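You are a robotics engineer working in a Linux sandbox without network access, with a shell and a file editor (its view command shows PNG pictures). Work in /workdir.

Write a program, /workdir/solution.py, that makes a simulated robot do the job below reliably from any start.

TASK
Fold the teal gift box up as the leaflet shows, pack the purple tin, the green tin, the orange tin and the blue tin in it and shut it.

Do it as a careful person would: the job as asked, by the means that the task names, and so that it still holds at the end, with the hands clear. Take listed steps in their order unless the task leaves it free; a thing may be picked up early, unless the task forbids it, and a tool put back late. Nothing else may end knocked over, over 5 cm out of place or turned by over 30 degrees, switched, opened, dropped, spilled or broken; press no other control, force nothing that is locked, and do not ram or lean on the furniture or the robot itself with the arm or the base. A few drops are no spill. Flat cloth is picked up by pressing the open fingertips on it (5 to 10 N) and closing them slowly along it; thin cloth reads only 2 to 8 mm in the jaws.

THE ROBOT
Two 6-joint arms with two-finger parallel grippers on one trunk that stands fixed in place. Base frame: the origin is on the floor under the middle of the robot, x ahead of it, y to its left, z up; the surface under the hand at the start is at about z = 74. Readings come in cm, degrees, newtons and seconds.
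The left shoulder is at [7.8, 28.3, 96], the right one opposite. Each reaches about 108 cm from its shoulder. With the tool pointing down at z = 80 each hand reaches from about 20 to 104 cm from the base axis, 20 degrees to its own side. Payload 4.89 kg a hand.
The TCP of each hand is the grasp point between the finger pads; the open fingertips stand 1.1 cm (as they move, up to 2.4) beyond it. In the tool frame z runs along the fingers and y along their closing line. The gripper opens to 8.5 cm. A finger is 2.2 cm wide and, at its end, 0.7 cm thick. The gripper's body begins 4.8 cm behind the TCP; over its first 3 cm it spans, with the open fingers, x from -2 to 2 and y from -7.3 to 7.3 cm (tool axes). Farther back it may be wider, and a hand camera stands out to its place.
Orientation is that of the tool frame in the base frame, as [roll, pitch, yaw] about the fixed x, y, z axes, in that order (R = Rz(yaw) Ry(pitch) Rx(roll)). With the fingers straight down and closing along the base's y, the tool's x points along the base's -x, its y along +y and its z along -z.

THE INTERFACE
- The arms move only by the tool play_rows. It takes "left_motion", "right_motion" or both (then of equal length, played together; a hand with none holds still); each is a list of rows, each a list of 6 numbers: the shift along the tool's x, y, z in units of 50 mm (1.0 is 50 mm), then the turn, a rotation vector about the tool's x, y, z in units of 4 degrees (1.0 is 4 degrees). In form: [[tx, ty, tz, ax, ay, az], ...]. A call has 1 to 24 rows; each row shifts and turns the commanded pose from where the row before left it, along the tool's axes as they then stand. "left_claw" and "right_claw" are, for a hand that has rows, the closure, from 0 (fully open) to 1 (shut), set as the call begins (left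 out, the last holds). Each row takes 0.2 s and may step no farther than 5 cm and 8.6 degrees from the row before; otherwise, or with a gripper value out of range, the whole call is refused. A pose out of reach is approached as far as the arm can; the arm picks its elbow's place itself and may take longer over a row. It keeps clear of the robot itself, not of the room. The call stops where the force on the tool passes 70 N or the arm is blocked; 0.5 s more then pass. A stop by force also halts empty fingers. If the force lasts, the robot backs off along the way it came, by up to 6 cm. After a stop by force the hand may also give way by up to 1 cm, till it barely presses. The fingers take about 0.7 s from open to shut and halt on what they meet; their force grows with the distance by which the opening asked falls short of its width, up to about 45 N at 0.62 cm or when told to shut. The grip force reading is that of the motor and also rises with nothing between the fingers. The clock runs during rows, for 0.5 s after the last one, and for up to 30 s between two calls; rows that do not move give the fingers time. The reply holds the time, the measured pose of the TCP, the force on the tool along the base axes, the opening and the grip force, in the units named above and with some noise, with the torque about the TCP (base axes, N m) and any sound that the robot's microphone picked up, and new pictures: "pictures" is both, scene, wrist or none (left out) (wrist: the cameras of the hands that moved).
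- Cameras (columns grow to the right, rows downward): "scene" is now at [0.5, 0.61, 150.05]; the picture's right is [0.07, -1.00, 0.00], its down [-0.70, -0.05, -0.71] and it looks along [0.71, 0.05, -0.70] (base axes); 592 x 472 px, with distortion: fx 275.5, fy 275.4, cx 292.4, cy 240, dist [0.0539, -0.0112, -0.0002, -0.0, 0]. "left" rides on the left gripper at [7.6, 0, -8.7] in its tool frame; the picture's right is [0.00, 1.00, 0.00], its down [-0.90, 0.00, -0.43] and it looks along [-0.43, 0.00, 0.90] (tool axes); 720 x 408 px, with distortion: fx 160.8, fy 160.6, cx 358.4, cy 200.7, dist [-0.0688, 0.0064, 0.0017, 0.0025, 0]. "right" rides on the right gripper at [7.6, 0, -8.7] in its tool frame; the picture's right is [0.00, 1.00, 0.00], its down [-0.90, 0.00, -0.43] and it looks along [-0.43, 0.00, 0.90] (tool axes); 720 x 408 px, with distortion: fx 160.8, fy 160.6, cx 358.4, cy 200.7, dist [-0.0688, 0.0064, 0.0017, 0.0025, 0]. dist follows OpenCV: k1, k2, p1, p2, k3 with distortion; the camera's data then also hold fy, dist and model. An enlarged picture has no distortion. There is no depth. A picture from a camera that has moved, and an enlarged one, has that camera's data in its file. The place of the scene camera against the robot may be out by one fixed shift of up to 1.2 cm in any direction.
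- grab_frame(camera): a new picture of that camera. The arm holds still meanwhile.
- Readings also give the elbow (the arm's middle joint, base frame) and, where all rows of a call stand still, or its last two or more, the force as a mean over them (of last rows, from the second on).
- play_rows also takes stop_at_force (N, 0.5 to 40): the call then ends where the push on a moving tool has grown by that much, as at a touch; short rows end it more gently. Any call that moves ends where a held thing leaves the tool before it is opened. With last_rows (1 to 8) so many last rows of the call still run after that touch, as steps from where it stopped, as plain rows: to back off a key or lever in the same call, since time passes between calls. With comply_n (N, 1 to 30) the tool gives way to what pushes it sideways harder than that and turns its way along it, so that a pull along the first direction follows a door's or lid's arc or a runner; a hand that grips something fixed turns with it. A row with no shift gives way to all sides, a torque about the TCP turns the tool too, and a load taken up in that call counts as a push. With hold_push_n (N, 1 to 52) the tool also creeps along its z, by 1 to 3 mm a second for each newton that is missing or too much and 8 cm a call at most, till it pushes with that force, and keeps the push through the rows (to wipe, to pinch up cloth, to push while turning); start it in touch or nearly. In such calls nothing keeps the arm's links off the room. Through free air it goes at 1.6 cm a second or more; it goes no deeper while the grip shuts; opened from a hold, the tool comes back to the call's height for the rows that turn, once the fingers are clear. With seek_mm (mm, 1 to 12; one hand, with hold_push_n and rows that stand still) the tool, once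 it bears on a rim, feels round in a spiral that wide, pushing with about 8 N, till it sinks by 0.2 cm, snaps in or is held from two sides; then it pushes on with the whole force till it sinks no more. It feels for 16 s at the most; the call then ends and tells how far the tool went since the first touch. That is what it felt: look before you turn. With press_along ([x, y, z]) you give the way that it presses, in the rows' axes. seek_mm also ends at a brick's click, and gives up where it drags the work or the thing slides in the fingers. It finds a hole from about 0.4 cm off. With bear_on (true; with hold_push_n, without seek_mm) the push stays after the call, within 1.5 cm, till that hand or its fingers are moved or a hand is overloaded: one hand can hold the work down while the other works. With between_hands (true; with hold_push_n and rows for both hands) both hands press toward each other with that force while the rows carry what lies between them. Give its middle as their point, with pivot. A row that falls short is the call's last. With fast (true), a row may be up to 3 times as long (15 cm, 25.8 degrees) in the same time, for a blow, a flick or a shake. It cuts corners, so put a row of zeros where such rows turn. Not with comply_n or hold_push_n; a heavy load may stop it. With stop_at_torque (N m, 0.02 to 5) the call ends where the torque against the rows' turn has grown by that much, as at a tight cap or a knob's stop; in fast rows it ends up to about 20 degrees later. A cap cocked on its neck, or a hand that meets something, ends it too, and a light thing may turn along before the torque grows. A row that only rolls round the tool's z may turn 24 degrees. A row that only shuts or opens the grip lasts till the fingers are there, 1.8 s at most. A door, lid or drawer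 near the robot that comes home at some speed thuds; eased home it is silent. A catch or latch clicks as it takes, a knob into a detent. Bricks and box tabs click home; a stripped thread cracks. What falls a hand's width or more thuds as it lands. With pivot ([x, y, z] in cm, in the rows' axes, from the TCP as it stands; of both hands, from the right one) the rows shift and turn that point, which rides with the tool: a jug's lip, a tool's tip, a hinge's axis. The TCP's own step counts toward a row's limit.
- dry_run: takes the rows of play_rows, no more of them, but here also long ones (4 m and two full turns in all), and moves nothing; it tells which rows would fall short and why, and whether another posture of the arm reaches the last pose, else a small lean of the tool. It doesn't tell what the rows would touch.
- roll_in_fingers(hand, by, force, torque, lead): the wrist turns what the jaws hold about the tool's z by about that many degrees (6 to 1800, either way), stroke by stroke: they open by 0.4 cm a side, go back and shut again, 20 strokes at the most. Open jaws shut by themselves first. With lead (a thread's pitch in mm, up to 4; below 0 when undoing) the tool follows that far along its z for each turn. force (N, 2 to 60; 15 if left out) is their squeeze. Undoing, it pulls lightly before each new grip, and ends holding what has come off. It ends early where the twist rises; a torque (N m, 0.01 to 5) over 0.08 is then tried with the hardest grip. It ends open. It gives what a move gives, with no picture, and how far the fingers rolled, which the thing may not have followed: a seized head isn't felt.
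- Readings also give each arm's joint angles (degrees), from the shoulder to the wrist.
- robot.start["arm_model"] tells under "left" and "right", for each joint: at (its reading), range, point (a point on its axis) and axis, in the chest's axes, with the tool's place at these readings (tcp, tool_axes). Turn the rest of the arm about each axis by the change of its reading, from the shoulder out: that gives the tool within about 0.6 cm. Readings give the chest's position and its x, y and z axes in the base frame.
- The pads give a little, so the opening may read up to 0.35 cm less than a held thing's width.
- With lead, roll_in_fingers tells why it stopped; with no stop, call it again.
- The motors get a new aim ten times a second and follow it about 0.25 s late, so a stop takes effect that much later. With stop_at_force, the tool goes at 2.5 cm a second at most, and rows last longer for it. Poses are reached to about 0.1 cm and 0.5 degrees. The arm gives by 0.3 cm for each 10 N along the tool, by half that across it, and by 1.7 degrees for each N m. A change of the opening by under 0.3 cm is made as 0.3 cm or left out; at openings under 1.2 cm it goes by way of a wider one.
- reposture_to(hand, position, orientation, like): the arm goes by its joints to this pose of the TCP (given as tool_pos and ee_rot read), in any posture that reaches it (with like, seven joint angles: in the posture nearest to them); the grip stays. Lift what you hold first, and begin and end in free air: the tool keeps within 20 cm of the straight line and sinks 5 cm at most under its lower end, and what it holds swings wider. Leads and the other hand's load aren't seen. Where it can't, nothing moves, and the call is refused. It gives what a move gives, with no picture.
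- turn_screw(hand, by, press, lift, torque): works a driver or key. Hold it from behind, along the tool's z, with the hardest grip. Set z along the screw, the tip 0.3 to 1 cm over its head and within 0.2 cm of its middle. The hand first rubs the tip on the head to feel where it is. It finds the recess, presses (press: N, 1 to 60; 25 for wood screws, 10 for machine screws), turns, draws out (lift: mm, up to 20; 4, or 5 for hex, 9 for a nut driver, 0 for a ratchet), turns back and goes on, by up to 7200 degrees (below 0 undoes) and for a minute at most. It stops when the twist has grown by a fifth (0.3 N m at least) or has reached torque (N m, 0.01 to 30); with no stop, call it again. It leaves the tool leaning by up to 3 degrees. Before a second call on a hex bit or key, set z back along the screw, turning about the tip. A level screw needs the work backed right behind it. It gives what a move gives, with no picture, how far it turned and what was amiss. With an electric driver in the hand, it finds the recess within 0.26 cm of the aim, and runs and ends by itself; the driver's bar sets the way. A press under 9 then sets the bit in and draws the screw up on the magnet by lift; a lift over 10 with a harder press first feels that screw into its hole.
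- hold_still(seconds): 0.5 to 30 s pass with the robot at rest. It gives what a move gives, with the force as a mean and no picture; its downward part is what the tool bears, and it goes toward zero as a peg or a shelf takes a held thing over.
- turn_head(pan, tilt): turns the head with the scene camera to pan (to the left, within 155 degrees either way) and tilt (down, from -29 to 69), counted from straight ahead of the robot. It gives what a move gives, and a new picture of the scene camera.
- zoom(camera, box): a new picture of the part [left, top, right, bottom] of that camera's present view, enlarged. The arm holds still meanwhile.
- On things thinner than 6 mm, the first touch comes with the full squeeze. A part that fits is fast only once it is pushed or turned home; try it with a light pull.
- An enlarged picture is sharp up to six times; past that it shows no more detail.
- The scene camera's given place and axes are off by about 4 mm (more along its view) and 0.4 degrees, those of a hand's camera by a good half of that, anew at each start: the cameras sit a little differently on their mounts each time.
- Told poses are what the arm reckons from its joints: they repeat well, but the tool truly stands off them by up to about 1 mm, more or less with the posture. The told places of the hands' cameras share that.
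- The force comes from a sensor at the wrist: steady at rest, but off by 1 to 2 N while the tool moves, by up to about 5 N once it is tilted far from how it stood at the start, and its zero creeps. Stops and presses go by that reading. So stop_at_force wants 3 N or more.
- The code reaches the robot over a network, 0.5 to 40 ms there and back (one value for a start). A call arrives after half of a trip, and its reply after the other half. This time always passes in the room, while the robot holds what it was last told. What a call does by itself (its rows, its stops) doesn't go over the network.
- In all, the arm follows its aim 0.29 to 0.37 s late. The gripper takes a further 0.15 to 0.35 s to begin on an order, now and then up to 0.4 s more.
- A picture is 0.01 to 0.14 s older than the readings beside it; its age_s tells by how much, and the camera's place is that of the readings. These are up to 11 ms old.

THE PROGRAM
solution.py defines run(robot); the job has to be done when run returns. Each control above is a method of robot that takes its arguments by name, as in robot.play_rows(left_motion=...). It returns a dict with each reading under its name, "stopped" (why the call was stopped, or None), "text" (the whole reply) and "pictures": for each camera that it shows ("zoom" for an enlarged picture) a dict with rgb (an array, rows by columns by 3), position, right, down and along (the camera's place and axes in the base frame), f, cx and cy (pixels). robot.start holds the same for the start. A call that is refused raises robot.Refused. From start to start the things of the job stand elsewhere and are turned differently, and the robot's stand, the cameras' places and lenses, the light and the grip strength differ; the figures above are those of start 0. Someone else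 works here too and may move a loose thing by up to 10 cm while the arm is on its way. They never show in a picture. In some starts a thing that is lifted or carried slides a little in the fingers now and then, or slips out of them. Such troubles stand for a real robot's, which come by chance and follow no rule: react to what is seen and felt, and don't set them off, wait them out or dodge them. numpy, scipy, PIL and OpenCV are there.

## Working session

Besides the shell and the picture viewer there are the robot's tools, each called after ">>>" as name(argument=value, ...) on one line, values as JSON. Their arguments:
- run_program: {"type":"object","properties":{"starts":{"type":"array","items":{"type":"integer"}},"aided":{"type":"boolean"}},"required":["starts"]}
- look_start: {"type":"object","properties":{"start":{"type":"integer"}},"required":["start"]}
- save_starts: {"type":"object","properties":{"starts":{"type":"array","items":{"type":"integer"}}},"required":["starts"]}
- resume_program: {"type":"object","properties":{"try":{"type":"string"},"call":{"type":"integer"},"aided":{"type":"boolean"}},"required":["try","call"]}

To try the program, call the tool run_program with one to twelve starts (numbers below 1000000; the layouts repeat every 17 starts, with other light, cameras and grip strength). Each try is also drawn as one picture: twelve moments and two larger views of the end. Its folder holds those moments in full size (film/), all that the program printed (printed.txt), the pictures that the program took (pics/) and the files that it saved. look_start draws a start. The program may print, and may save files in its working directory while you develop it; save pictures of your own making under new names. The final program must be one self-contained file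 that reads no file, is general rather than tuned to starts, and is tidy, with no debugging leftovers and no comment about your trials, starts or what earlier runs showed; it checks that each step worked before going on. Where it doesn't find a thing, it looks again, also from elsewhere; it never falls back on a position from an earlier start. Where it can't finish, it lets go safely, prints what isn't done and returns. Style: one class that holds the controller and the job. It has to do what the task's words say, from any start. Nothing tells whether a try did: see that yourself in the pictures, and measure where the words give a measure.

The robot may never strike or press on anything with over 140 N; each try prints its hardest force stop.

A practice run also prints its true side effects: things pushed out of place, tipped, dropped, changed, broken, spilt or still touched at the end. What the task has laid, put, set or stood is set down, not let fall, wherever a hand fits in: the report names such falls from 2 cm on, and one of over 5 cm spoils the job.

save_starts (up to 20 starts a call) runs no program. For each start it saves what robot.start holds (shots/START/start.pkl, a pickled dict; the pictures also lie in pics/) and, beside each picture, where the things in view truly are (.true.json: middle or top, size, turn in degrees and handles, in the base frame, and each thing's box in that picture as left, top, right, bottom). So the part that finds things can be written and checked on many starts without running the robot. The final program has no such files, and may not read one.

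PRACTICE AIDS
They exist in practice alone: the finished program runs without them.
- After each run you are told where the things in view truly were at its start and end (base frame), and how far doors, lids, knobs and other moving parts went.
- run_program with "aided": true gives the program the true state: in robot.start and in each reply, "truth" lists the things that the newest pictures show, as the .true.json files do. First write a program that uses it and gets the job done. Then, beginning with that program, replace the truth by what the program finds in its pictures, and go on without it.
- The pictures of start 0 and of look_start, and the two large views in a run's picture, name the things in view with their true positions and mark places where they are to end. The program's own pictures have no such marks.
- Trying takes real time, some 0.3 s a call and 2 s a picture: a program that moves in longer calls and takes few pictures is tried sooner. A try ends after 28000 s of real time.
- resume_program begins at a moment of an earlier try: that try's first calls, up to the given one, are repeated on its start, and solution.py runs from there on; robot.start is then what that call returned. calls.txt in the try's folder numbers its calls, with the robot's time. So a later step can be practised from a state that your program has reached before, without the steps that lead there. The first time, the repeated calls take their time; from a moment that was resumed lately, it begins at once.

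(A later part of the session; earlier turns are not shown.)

```bash
cd /workdir/dev; cat p1.py
```

```text
"""Fold a mailer-style gift box from its flat blank, pack four tins in it and shut it.

Lengths are in cm, angles in degrees, forces in N. The box frame has its origin on the table
under the middle of the box's floor, y toward the lid, x across and away from the robot, z up.
"""
import re
from contextlib import suppress

import cv2
import numpy as np
from scipy.optimize import least_squares
from scipy.spatial.transform import Rotation

HANDS = ('left', 'right')
X, Y, UP = np.eye(3)
FULL_OPENING, PAD_HALF_WIDTH, PAD_THICKNESS = 8.53, 1.1, 0.7
ARM_STIFFNESS, EASY_REACH = 21.0, 88.0
ARM_LENGTH, WRIST_OFFSET, WRIST_LENGTH, HAND_LENGTH = 81.7, 13.3, 10.0, 26.6
SHOULDERS = {'left': np.array([6.0, 42.0, 96.0]), 'right': np.array([6.0, -42.0, 96.0])}
# Balls (x, y, z from the fingertips in tool axes, radius) that hold a hand opened for a tin.
HAND_SHAPE = [(0, side * y, z, radius) for side in (-1, 1)
              for y, z, radius in ((3.6, -0.5, 1.2), (3.8, -2.5, 1.2), (4.2, -4.5, 1.4), (5.3, -8, 2.2))]
HAND_SHAPE += [(0, 0, -14, 5), (7.6, 0, -11.5, 3.5)]

CARD, WALL_HEIGHT = 0.27, 4.62
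WORK_DEPTH = 14.7
TIN_RADIUS, TIN_HEIGHT, LABEL_RADIUS = 2.3, 2.2, 1.75
# How high over a thing the fingertips pass, so that even a tin that has slid to their very ends clears it.
HEADROOM = 2.8
PACKING_LEAN, MOST_LEAN = 15, 40
TIN_HUES = {'purple': 280, 'green': 115, 'orange': 27, 'blue': 218}
SLOTS = [(x, y) for x in (-3.2, 3.2) for y in (-3.0, 3.4)]
NEAR, FAR = -1, 1
SIDE_NAMES = {NEAR: 'near', FAR: 'far'}


def blank_panels():
    """name -> (parent, point on the hinge, way out from the hinge, outline) in the flat blank."""
    def across(y0, half0, y1, half1):
        return [(-half0, y0), (half0, y0), (half1, y1), (-half1, y1)]

    panels = {
        'floor': (None, (0, 0), (0, 1), across(-8.65, 8.1, 8.65, 8.1)),
        'front wall': ('floor', (0, -8.65), (0, -1), across(-8.65, 8.3, -13.0, 8.3)),
        'wall top': ('front wall', (0, -13.0), (0, -1), across(-13.0, 7.9, -13.6, 7.9)),
        'inner wall': ('wall top', (0, -13.6), (0, -1), across(-13.6, 7.9, -17.8, 7.6)),
        'back wall': ('floor', (0, 8.65), (0, 1), across(8.65, 8.2, 13.0, 8.2)),
        'lid': ('back wall', (0, 13.0), (0, 1), across(13.0, 7.75, 29.25, 7.75)),
        'flap': ('lid', (0, 29.25), (0, 1), across(29.25, 7.2, 32.65, 6.1)),
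    }
    outlines = {
        'side': [(8.1, -8.4), (12.45, -8.4), (12.45, 8.4), (8.1, 8.4)],
        'front ear': [(8.45, -8.4), (8.45, -13.9), (11.3, -13.9), (12.3, -11.95), (12.3, -8.4)],
        'back ear': [(8.45, 8.4), (12.3, 8.4), (12.3, 11.35), (11.2, 13.3), (8.45, 13.3)],
        'wing': [(7.75, 13.45), (9.2, 14.2), (10.3, 15.55), (11.2, 17.35), (11.2, 27.1), (7.75, 28.5)],
    }
    for s, word in SIDE_NAMES.items():
        for part, parent, hinge, out in (('side', 'floor', (8.1 * s, 0), (s, 0)),
                                         ('front ear', f'{word} side', (0, -8.4), (0, -1)),
                                         ('back ear', f'{word} side', (0, 8.4), (0, 1)),
                                         ('wing', 'lid', (7.75 * s, 0), (s, 0))):
            panels[f'{word} {part}'] = (parent, hinge, out, [(s * x, y) for x, y in outlines[part]])
    return panels


def outline_samples(name, spacing=0.5):
    """Points along a panel's outline, their outward normals, and whether each lies on a cut edge."""
    corners = np.array(PANELS[name][3], float)
    hinges = [p[1:3] for key, p in PANELS.items() if p[0] and name in (key, p[0])]
    points, normals, cut = [], [], []
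    for a, b in zip(corners, np.roll(corners, -1, axis=0)):
        length = np.linalg.norm(b - a)
        normal = np.array([b[1] - a[1], a[0] - b[0]]) / length
        normal *= np.sign(normal @ (a - corners.mean(axis=0)))
        creased = any(abs((a - at) @ out) + abs((b - at) @ out) < 0.01 for at, out in hinges)
        count = max(1, int(length / spacing))
        for share in (np.arange(count) + 0.5) / count:
            points.append([*(a + share * (b - a)), 0])
            normals.append([*normal, 0])
            cut.append(not creased)
    return np.array(points), np.array(normals), np.array(cut)


PANELS = blank_panels()
SAMPLES = {name: outline_samples(name) for name in PANELS}


def sin(degrees):
    return np.sin(np.radians(degrees))


def cos(degrees):
    return np.cos(np.radians(degrees))


def unit(vectors):
    return np.asarray(vectors, float) / np.linalg.norm(vectors, axis=-1, keepdims=True)


def level(heading):
    """The level direction that many degrees left of straight ahead."""
    return np.array([cos(heading), sin(heading), 0.0])


def heading_of(vector):
    return float(np.degrees(np.arctan2(vector[1], vector[0])))


def wrap(degrees):
    return (degrees + 180) % 360 - 180


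def turned(vector):
    """The matrix of a rotation vector in degrees."""
    return cv2.Rodrigues(np.radians(np.asarray(vector, float)))[0]


def tool_axes(along, camera_side):
    """The tool's axes for fingers that point `along`, with the hand camera toward `camera_side`."""
    z = unit(along)
    x = unit(camera_side - z * (z @ camera_side))
    return np.column_stack([x, np.cross(z, x), z])


def leaning(toward, degrees):
    """The way that the fingers point when the wrist leans from upright toward a level direction."""
    return -UP * cos(degrees) - np.asarray(toward) * sin(degrees)


def in_steps(start, goals, step, turn):
    """Fill in a list of {hand: pose} so that no step is longer, or turns more, than given."""
    filled = []
    for goal in goals:
        spins = {hand: Rotation.from_matrix(axes @ start[hand][1].T).as_rotvec(degrees=True)
                 for hand, (_, axes) in goal.items()}
        count = max(max(np.linalg.norm(position - start[hand][0]) / step, np.linalg.norm(spins[hand]) / turn)
                    for hand, (position, _) in goal.items())
        count = max(1, int(np.ceil(count - 1e-6)))
        for share in np.arange(1, count + 1) / count:
            filled.append({hand: (start[hand][0] + share * (position - start[hand][0]),
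                                  turned(share * spins[hand]) @ start[hand][1])
                           for hand, (position, _) in goal.items()})
        start = goal
    return filled


def as_rows(poses):
    """The rows of play_rows that lead from each pose of the TCP to the next."""
    return [[*(axes.T @ (next_position - position) / 5).tolist(),
             *(Rotation.from_matrix(axes.T @ next_axes).as_rotvec(degrees=True) / 4).tolist()]
            for (position, axes), (next_position, next_axes) in zip(poses, poses[1:])]


def stretch(hand, point):
    """The level distance from a hand's shoulder to a point."""
    return np.linalg.norm((point - SHOULDERS[hand])[:2])


def within_reach(hand, tip, axes):
    """A pose of the fingertips, with the wrist leaned toward the shoulder if the arm is else too short for it."""
    for _ in range(15):
        wrist = tip - HAND_LENGTH * axes[:, 2] - SHOULDERS[hand]
        away = level(heading_of(wrist))
        ahead, up = WRIST_LENGTH * unit([axes[:, 2] @ away, axes[2, 2]])
        out = np.sqrt(max((wrist @ away) ** 2 - WRIST_OFFSET ** 2, 0))
        if np.hypot(out + up, wrist[2] - ahead) < ARM_LENGTH - 0.4:
            break
        axes = turned(np.cross(away, UP)) @ axes
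    return tip, axes


def hand_for(point):
    return 'left' if point[1] > 0 else 'right'


def sides_toward(hand, point):
    """The sides on which the camera of a hand at a point can stand, and the merit of each."""
    return [(level(heading_of(SHOULDERS[hand] - point) + turn), -abs(turn) / 100) for turn in range(-90, 91, 15)]


def finger_reach(opening):
    """How far the fingertips stand beyond the TCP."""
    return float(np.interp(opening, [0, 2.12, 4.23, 6.44, 8.53], [2.36, 2.38, 2.19, 1.77, 1.1]))


def place_panels(pose, folds, table, mirror):
    """name -> (matrix, offset) that take a panel's points in the flat blank to the base frame."""
    lid_way = level(pose[2])
    axes = np.column_stack([mirror * np.cross(lid_way, UP), lid_way, UP])
    placed = {'floor': (axes, np.array([pose[0], pose[1], table + CARD / 2]))}
    for name, (parent, hinge, out, _) in PANELS.items():
        if parent:
            matrix, offset = placed[parent]
            fold = turned(np.array([out[1], -out[0], 0]) * folds[name])
            hinge = np.array([*hinge, 0])
            placed[name] = (matrix @ fold, offset + matrix @ (hinge - fold @ hinge))
    return placed


def blank_clearance(pose, point):
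    """How far a point lies outside the flat blank."""
    flat = np.array([(point[:2] - pose[:2]) @ level(pose[2] + way)[:2] for way in (-90, 0)] + [0])
    return min(((flat - points) * normals).sum(axis=1).max() for points, normals, _ in SAMPLES.values())


def slope(out, angle):
    """For a panel raised by an angle: the way from its hinge to its edge, and the way that its back faces."""
    return out * cos(angle) + UP * sin(angle), out * sin(angle) - UP * cos(angle)


def beside(hinge, out, angle, length, overlap=1.2):
    """Where shut, upright fingertips stand to hold a panel at an angle with their narrow side."""
    along, behind = slope(out, angle)
    touch = along * length - UP * overlap if angle <= 90 else along * (length - overlap)
    return hinge + touch + behind * CARD / 2 + out * PAD_HALF_WIDTH


def on_tin(place, axes):
    """Where the fingertips stand to grip a tin at a place."""
    return place + 1.3 * UP + 0.7 * axes[:, 2]


def remounted(view, fix):
    """A picture whose camera is shifted by fix[:3] and turned by fix[3:], along its own axes."""
    return {**view, 'position': view['position'] + fix[:3] @ view['axes'], 'axes': turned(fix[3:]) @ view['axes']}


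def project(view, points):
    """The pixels at which a picture shows points of the base frame."""
    seen = (np.asarray(points, float) - view['position']) @ view['axes'].T
    depth = np.maximum(seen[..., 2], 0.2 * np.linalg.norm(seen, axis=-1))
    x, y = seen[..., 0] / depth, seen[..., 1] / depth
    k1, k2, p1, p2, k3 = view.get('dist', (0, 0, 0, 0, 0))
    r2 = x * x + y * y
    gain = 1 + r2 * (k1 + r2 * (k2 + r2 * k3))
    u = x * gain + 2 * p1 * x * y + p2 * (r2 + 2 * x * x)
    v = y * gain + 2 * p2 * x * y + p1 * (r2 + 2 * y * y)
    return np.stack([view['cx'] + view['f'] * u, view['cy'] + view.get('fy', view['f']) * v], axis=-1)


def sample(image, pixels):
    pixels = pixels.astype(np.float32)
    return cv2.remap(image, pixels[..., 0], pixels[..., 1], cv2.INTER_LINEAR, borderValue=0)


def plane_grid(middle, half, height, cell):
    """Base-frame points of a level grid; rows go along x and columns along y."""
    steps = np.arange(-half, half + cell / 2, cell)
    x, y = np.meshgrid(middle[0] + steps, middle[1] + steps, indexing='ij')
    return np.stack([x, y, np.full_like(x, height)], axis=-1)


def teal_and_light(rgb):
    """How far green exceeds red (made up for where it is overexposed), and the brightness."""
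    red, green = rgb[..., 0].astype(np.float32), rgb[..., 1].astype(np.float32)
    green = np.where((green > 249) & (red < 228), np.maximum(green, 1.55 * red), green)
    return green - red, green + red + 20


def teal_mask(rgb):
    teal, light = teal_and_light(rgb)
    return (teal > 0.13 * light) & (rgb[..., 2] > 0.7 * rgb[..., 1]) & (rgb[..., 2] < 1.2 * rgb[..., 1])


def covered(placed, eye, points, but, ahead_only):
    """Which sight lines from the eye to the points meet a panel (ahead of the point, if so asked)."""
    hit = np.zeros(len(points), bool)
    for name, (matrix, offset) in placed.items():
        start, rays = (eye - offset) @ matrix, (points - eye) @ matrix
        share = -start[2] / np.where(abs(rays[:, 2]) < 1e-9, 1e-9, rays[:, 2])
        edge, normals, _ = SAMPLES[name]
        beyond = ((start + share[:, None] * rays) @ normals.T - (edge * normals).sum(axis=1)).max(axis=1)
        inside = (beyond < 0.08) & (but != name)
        hit |= inside & (share < 1) if ahead_only else inside
    return hit


def expected_edges(view, placed):
    """The outline points at which a picture should pass from teal to something else."""
    eye = view['position']
    names, flat, rims, insides, outsides, tan = [], [], [], [], [], []
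    for name, (matrix, offset) in placed.items():
        points, normals, cut = SAMPLES[name]
        facing = (eye - offset) @ matrix[:, 2]
        face = points + [0, 0, np.sign(facing) * CARD / 2]
        rim, outward = face @ matrix.T + offset, normals @ matrix.T
        to_eye = (eye - rim) / np.linalg.norm(eye - rim, axis=1)[:, None]
        slant = abs(to_eye @ matrix[:, 2])
        keep = slant > 0.2
        names += [name] * keep.sum()
        flat.append(face[keep])
        rims.append(rim[keep])
        insides.append((rim - 0.4 * outward)[keep])
        outsides.append((rim + 0.45 * outward)[keep])
        tan.append((cut & ((outward * to_eye).sum(axis=1) > 0.45) & (outward[:, 2] > 0.3))[keep])
    names = np.array(names)
    flat, rims, insides, outsides, tan = map(np.concatenate, (flat, rims, insides, outsides, tan))
    keep = ~covered(placed, eye, insides, names, True) & ~covered(placed, eye, outsides, names, True)
    keep &= tan | ~covered(placed, eye, outsides, names, False)
    pixels = project(view, rims)
    keep &= (pixels > 4).all(axis=1) & (pixels < np.array(view['rgb'].shape[1::-1]) - 5).all(axis=1)
    names, flat, rims, outsides, pixels, tan = (part[keep] for part in (names, flat, rims, outsides, pixels, tan))
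    faces = np.array([placed[name][0][:, 2] for name in names]).reshape(-1, 3)
    along = project(view, rims + np.cross(faces, outsides - rims)) - pixels
    normals = along[:, ::-1] * [1, -1] / np.linalg.norm(along, axis=1)[:, None]
    room = ((project(view, outsides) - pixels) * normals).sum(axis=1)
    return {'names': names, 'flat': flat, 'rims': rims, 'tan': tan, 'pixels': pixels,
            'normals': normals * np.sign(room)[:, None], 'size': np.linalg.norm(rims - eye, axis=1) / view['f']}


def find_edges(view, edges, reach):
    """For each expected edge, how many pixels out the teal really ends (NaN: not within reach)."""
    if not len(edges['names']):
        return np.zeros(0)
    limit = np.maximum(reach / edges['size'], 1.5)[:, None]
    steps = np.arange(-int(limit.max()) - 4, int(limit.max()) + 5)
    strips = sample(view['rgb'], edges['pixels'][:, None] + edges['normals'][:, None] * steps[:, None])
    teal, light = teal_and_light(strips)
    fall = teal[:, 1:-3] - teal[:, 3:-1]
    steps = steps[2:-2]
    purity = teal / light
    ends = (purity[:, :-4] > 0.13) & (np.minimum(purity[:, 3:-1], purity[:, 4:]) < 0.6 * purity[:, :-4])
    score = ends * fall / light[:, :-4]
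    peak = (fall >= np.roll(fall, 1, axis=1)) & (fall > np.roll(fall, -1, axis=1)) & (abs(steps) <= limit)
    best = (score * peak * (1 - 0.5 * abs(steps) / limit)).argmax(axis=1).clip(1, len(steps) - 2)
    rows = np.arange(len(best))
    before, at, after = (fall[rows, best + k] for k in (-1, 0, 1))
    shift = np.clip(0.5 * (after - before) / np.maximum(2 * at - before - after, 1e-6), -0.5, 0.5)
    return np.where((score * peak)[rows, best] > 0.06, steps[best] + shift, np.nan)


def fit_edges(scenes, spread, reaches=(1.0, 0.6, 0.35, 0.35)):
    """The change of some unknowns that best lays the box's outline on the pictures.

    scenes(change) gives a list of (picture, placed panels); spread is the likely size of each change.
    """
    spread = np.asarray(spread, float)
    change = np.zeros(len(spread))
    for reach in reaches:
        matches = []
        for view, placed in scenes(change):
            edges = expected_edges(view, placed)
            out = find_edges(view, edges, reach)
            edges['pixels'] = edges['pixels'] + edges['normals'] * out[:, None]
            matches.append({key: value[np.isfinite(out)] for key, value in edges.items()})

        def misfit(trial):
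            errors = [trial / spread * 0.15]
            for (view, placed), match in zip(scenes(trial), matches):
                points = np.zeros_like(match['flat'])
                for name, (matrix, offset) in placed.items():
                    own = match['names'] == name
                    points[own] = match['flat'][own] @ matrix.T + offset
                off = ((project(view, points) - match['pixels']) * match['normals']).sum(axis=1)
                errors.append(off * match['size'])
            return np.concatenate(errors)

        change = least_squares(misfit, change, loss='cauchy', f_scale=reach / 3, x_scale=spread,
                               max_nfev=8).x
    return change


def count_edges(view, placed, reach=0.22):
    """How many of the expected edges a picture shows, and how many it lacks though no arm can hide them."""
    edges = expected_edges(view, placed)
    if not len(edges['names']):
        return 0, 0
    out = find_edges(view, edges, reach)
    beyond = edges['pixels'] + edges['normals'] * (np.nan_to_num(out) + 0.4 / edges['size'])[:, None]
    found = np.isfinite(out) & (edges['tan'] | ~teal_mask(sample(view['rgb'], beyond[None])[0]))
    rays = edges['rims'] - view['position']
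    rays /= np.linalg.norm(rays, axis=1)[:, None]
    lacking = ~found
    for middle, radius in view.get('arms', ()):
        lacking &= np.linalg.norm(np.cross(rays, middle - view['position']), axis=1) > radius
    return found.sum(), lacking.sum()


def edge_support(view, placed):
    found, lacking = count_edges(view, placed)
    return found / (found + lacking + 25)


def match_silhouette(view, folds, table, mirror, middle, half, headings):
    """The rough pose [x, y, heading] at which the box best covers the teal in a picture."""
    cell, size = 0.5, 42
    grid = plane_grid(middle, half + size, table + CARD, cell)
    teal = sample(teal_mask(view['rgb']).astype(np.float32), project(view, grid))
    eye, span = view['position'], int(2 * size / cell) + 1
    best = (-np.inf, None)
    for heading in headings:
        shape = np.zeros((span, span), np.uint8)
        for name, (matrix, offset) in place_panels([*middle[:2], heading], folds, table, mirror).items():
            corners = np.pad(np.array(PANELS[name][3]), ((0, 0), (0, 1))) @ matrix.T + offset
            shadow = eye + (corners - eye) * ((table + CARD - eye[2]) / (corners[:, 2] - eye[2]))[:, None]
            cells = (shadow[:, :2] - middle[:2] + size) / cell
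            cv2.fillPoly(shape, [np.round(cells[:, ::-1] * 16).astype(np.int32)], 1, shift=4)
        template = 3.0 * shape - 2.0 * cv2.dilate(shape, np.ones((9, 9), np.uint8))
        scores = cv2.matchTemplate(teal, template.astype(np.float32), cv2.TM_CCORR) / shape.sum()
        row, column = np.unravel_index(scores.argmax(), scores.shape)
        if scores.max() > best[0]:
            best = (scores.max(), [middle[0] - half + row * cell, middle[1] - half + column * cell, heading])
    return np.array(best[1]), best[0]


def find_table_edge(view, middle, table):
    """The table's front edge near a point on it: (level direction onto the table, offset along it)."""
    light = np.log(view['rgb'].astype(np.float32).mean(axis=2) + 10)
    teal = cv2.dilate(teal_mask(view['rgb']).astype(np.float32), np.ones((3, 3)))
    backs, runs = np.arange(7, 36, 0.2), np.arange(-44, 44.1, 1.0)

    def contrast(heading):
        points = (np.array([*middle[:2], table]) - backs[:, None, None] * level(heading)
                  + runs[None, :, None] * level(heading + 90))
        pixels = project(view, points)
        seen, hidden = sample(light, pixels), sample(teal, pixels) > 0
        steps = np.clip(seen[:-8] - seen[8:], -0.3, 0.8) * ~(hidden[:-8] | hidden[8:])
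        scores = steps.mean(axis=1)
        top = max(0, scores.argmax() - 4)
        weights = np.maximum(scores[top:top + 9] - 0.7 * scores.max(), 0) + 1e-9
        return scores.max(), heading, np.average(backs[4:-4][top:top + 9], weights=weights)

    rough = max(contrast(heading) for heading in np.arange(-66, 67, 1.5))[1]
    score, heading, back = max(contrast(rough + more) for more in np.arange(-1.5, 1.6, 0.25))
    if score < 0.1:
        return None
    return level(heading), level(heading)[:2] @ middle[:2] - back


def colour_mask(rgb, colour):
    hue, saturation, value = np.moveaxis(cv2.cvtColor(rgb.astype(np.float32) / 255, cv2.COLOR_RGB2HSV), -1, 0)
    width, least = {'orange': (15, 0.58), 'blue': (20, 0.38)}.get(colour, (32, 0.27))
    return ((abs(wrap(hue - TIN_HUES[colour])) < width) & (saturation > least) & (value > 0.08)).astype(np.float32)


def find_tin(view, colour, ground, middle, half):
    """Where a tin stands at height `ground`, within `half` of a point: (place, how well it matches)."""
    top, eye, cell = ground + TIN_HEIGHT, view['position'], 0.125
    mask = colour_mask(view['rgb'], colour)
    grid = plane_grid(middle, half, top, 0.4)
    amount = cv2.blur(sample(mask, project(view, grid)), (11, 11))
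    best = (None, 0.0)
    for _ in range(4):
        if amount.max() < 0.06:
            break
        spot = grid[np.unravel_index(amount.argmax(), amount.shape)]
        amount[np.linalg.norm(grid - spot, axis=-1) < 4.5] = 0
        pixels = project(view, plane_grid(spot, 11, top, cell))
        coloured, grey = sample(mask, pixels), sample(view['rgb'], pixels).min(axis=2).astype(np.float32)
        around = np.median(grey)
        white = np.clip((grey - around) / max(grey.max() - around, 20), 0, 1)
        offsets = plane_grid((0, 0), 6, 0, cell)[..., :2]
        foot = (eye - spot)[:2] * TIN_HEIGHT / (eye[2] - ground)
        from_top = np.linalg.norm(offsets, axis=-1)
        from_body = np.min([np.linalg.norm(offsets - foot * s, axis=-1) for s in np.linspace(0, 1, 7)], axis=0)
        label, body = from_top < 1.5, (from_body < TIN_RADIUS) & (from_top > 1.9)
        outside = (from_body > TIN_RADIUS + 0.1) & (from_body < TIN_RADIUS + 1.0)

        def mean(image, part):
            return cv2.matchTemplate(image, (part / part.sum()).astype(np.float32), cv2.TM_CCORR)

        scores = (mean(np.maximum(coloured, white * 0.5), body) + 0.5 * mean(white - coloured, label)
                  - mean(coloured + 0.5 * white, outside)) / 1.5
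        scores *= np.minimum(1, mean(coloured, body) / 0.25)
        if scores.max() > best[1]:
            row, column = np.unravel_index(scores.argmax(), scores.shape)
            best = (np.array([spot[0] - 5 + row * cell, spot[1] - 5 + column * cell, ground]), float(scores.max()))
    return best


def match_tins(view, image, middles, faces, margin):
    """How well tins, given by their middles and the ways that their labels face, match a picture."""
    sight = unit(middles - view['position'])
    facing = -(sight * faces).sum(axis=1, keepdims=True)
    wide = unit(np.cross(faces, sight))
    tall, deep = np.cross(sight, wide), np.cross(wide, faces) * np.sign(facing)
    end = faces * TIN_HEIGHT / 2
    rims = [(wide * side * TIN_RADIUS + end * up, wide * side) for side in (-1, 1) for up in (-0.55, 0, 0.55)]
    labels = []
    for angle in np.arange(9, 360, 18):
        radial = wide * cos(angle) + deep * sin(angle)
        out = unit(wide * cos(angle) * abs(facing) + tall * sin(angle))
        rims.append((radial * TIN_RADIUS + end * np.sign(sin(angle)), out))
        labels.append((radial * LABEL_RADIUS + end * np.sign(facing), radial))
    points, ways = np.array(rims + labels).transpose(1, 2, 0, 3)
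    inside, outside = (sample(image, project(view, middles[:, None] + points + ways * by)) for by in (-margin, margin))
    contrast = np.minimum(np.linalg.norm((inside - outside)[..., :3], axis=-1) / 0.5, 1)
    rim = (contrast + 0.5 * inside[..., 3] - 2 * outside[..., 3])[:, :len(rims)].mean(axis=1)
    label = np.where(facing > 0, 0.5 * contrast - inside[..., 3], inside[..., 3] - 0.5)[:, len(rims):].mean(axis=1)
    return rim + 0.5 * label * abs(facing[:, 0]) ** 0.5


def fit_tin(views, colour, near):
    """A tin near a point of the table, however it lies: its middle, its label's way, and how well it matches."""
    images = [np.dstack([np.log(view['rgb'] + np.float32(25)), colour_mask(view['rgb'], colour)]) for view in views]
    grid = np.concatenate([plane_grid(near, 11, near[2] + up, 0.5) for up in np.arange(1, 12, 0.5)])
    amount = 1
    for view, image in zip(views, images):
        blur = 1.2 * view['f'] / np.linalg.norm(near - view['position'])
        amount = amount * sample(cv2.GaussianBlur(image[..., 3], (0, 0), blur), project(view, grid))
    random, count = np.random.default_rng(0), 8000
    middles, faces = grid[np.unravel_index(amount.argmax(), amount.shape)][None], np.zeros((1, 3))
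    for spread, margin in ((1.1, 0.5), (0.4, 0.4), (0.25, 0.3), (0.15, 0.25), (0.08, 0.2), (0.04, 0.15)):
        parents = np.arange(count) % len(middles)
        middles = middles[parents] + random.normal(0, spread, (count, 3))
        faces = unit(faces[parents] + random.normal(0, 0.6 * spread, (count, 3)))
        lowest = middles[:, 2] - TIN_HEIGHT / 2 * abs(faces[:, 2]) - TIN_RADIUS * np.linalg.norm(faces[:, :2], axis=1)
        scores = np.mean([match_tins(*seen, middles, faces, margin) for seen in zip(views, images)], axis=0)
        scores -= 0.5 * np.maximum(near[2] - 0.5 - lowest, 0)
        best = np.argsort(-scores)[:count // 50]
        middles, faces = middles[best], faces[best]
    return middles[0], faces[0], scores.max()


def find_tops(view, grid):
    """The points of a grid over the teal tray at which the tops of tins lie."""
    rgb = sample(view['rgb'], project(view, grid))
    light = rgb.max(axis=2)
    tops = (~teal_mask(rgb) & (light > 0.9 * np.median(light))).astype(np.float32)
    amount = cv2.GaussianBlur(tops, (0, 0), 1.1 / np.linalg.norm(grid[0, 1] - grid[0, 0]))
    places = []
    while amount.max() > 0.5:
        places.append(grid[np.unravel_index(amount.argmax(), amount.shape)])
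        amount[np.linalg.norm(grid - places[-1], axis=-1) < 4] = 0
    return places
```

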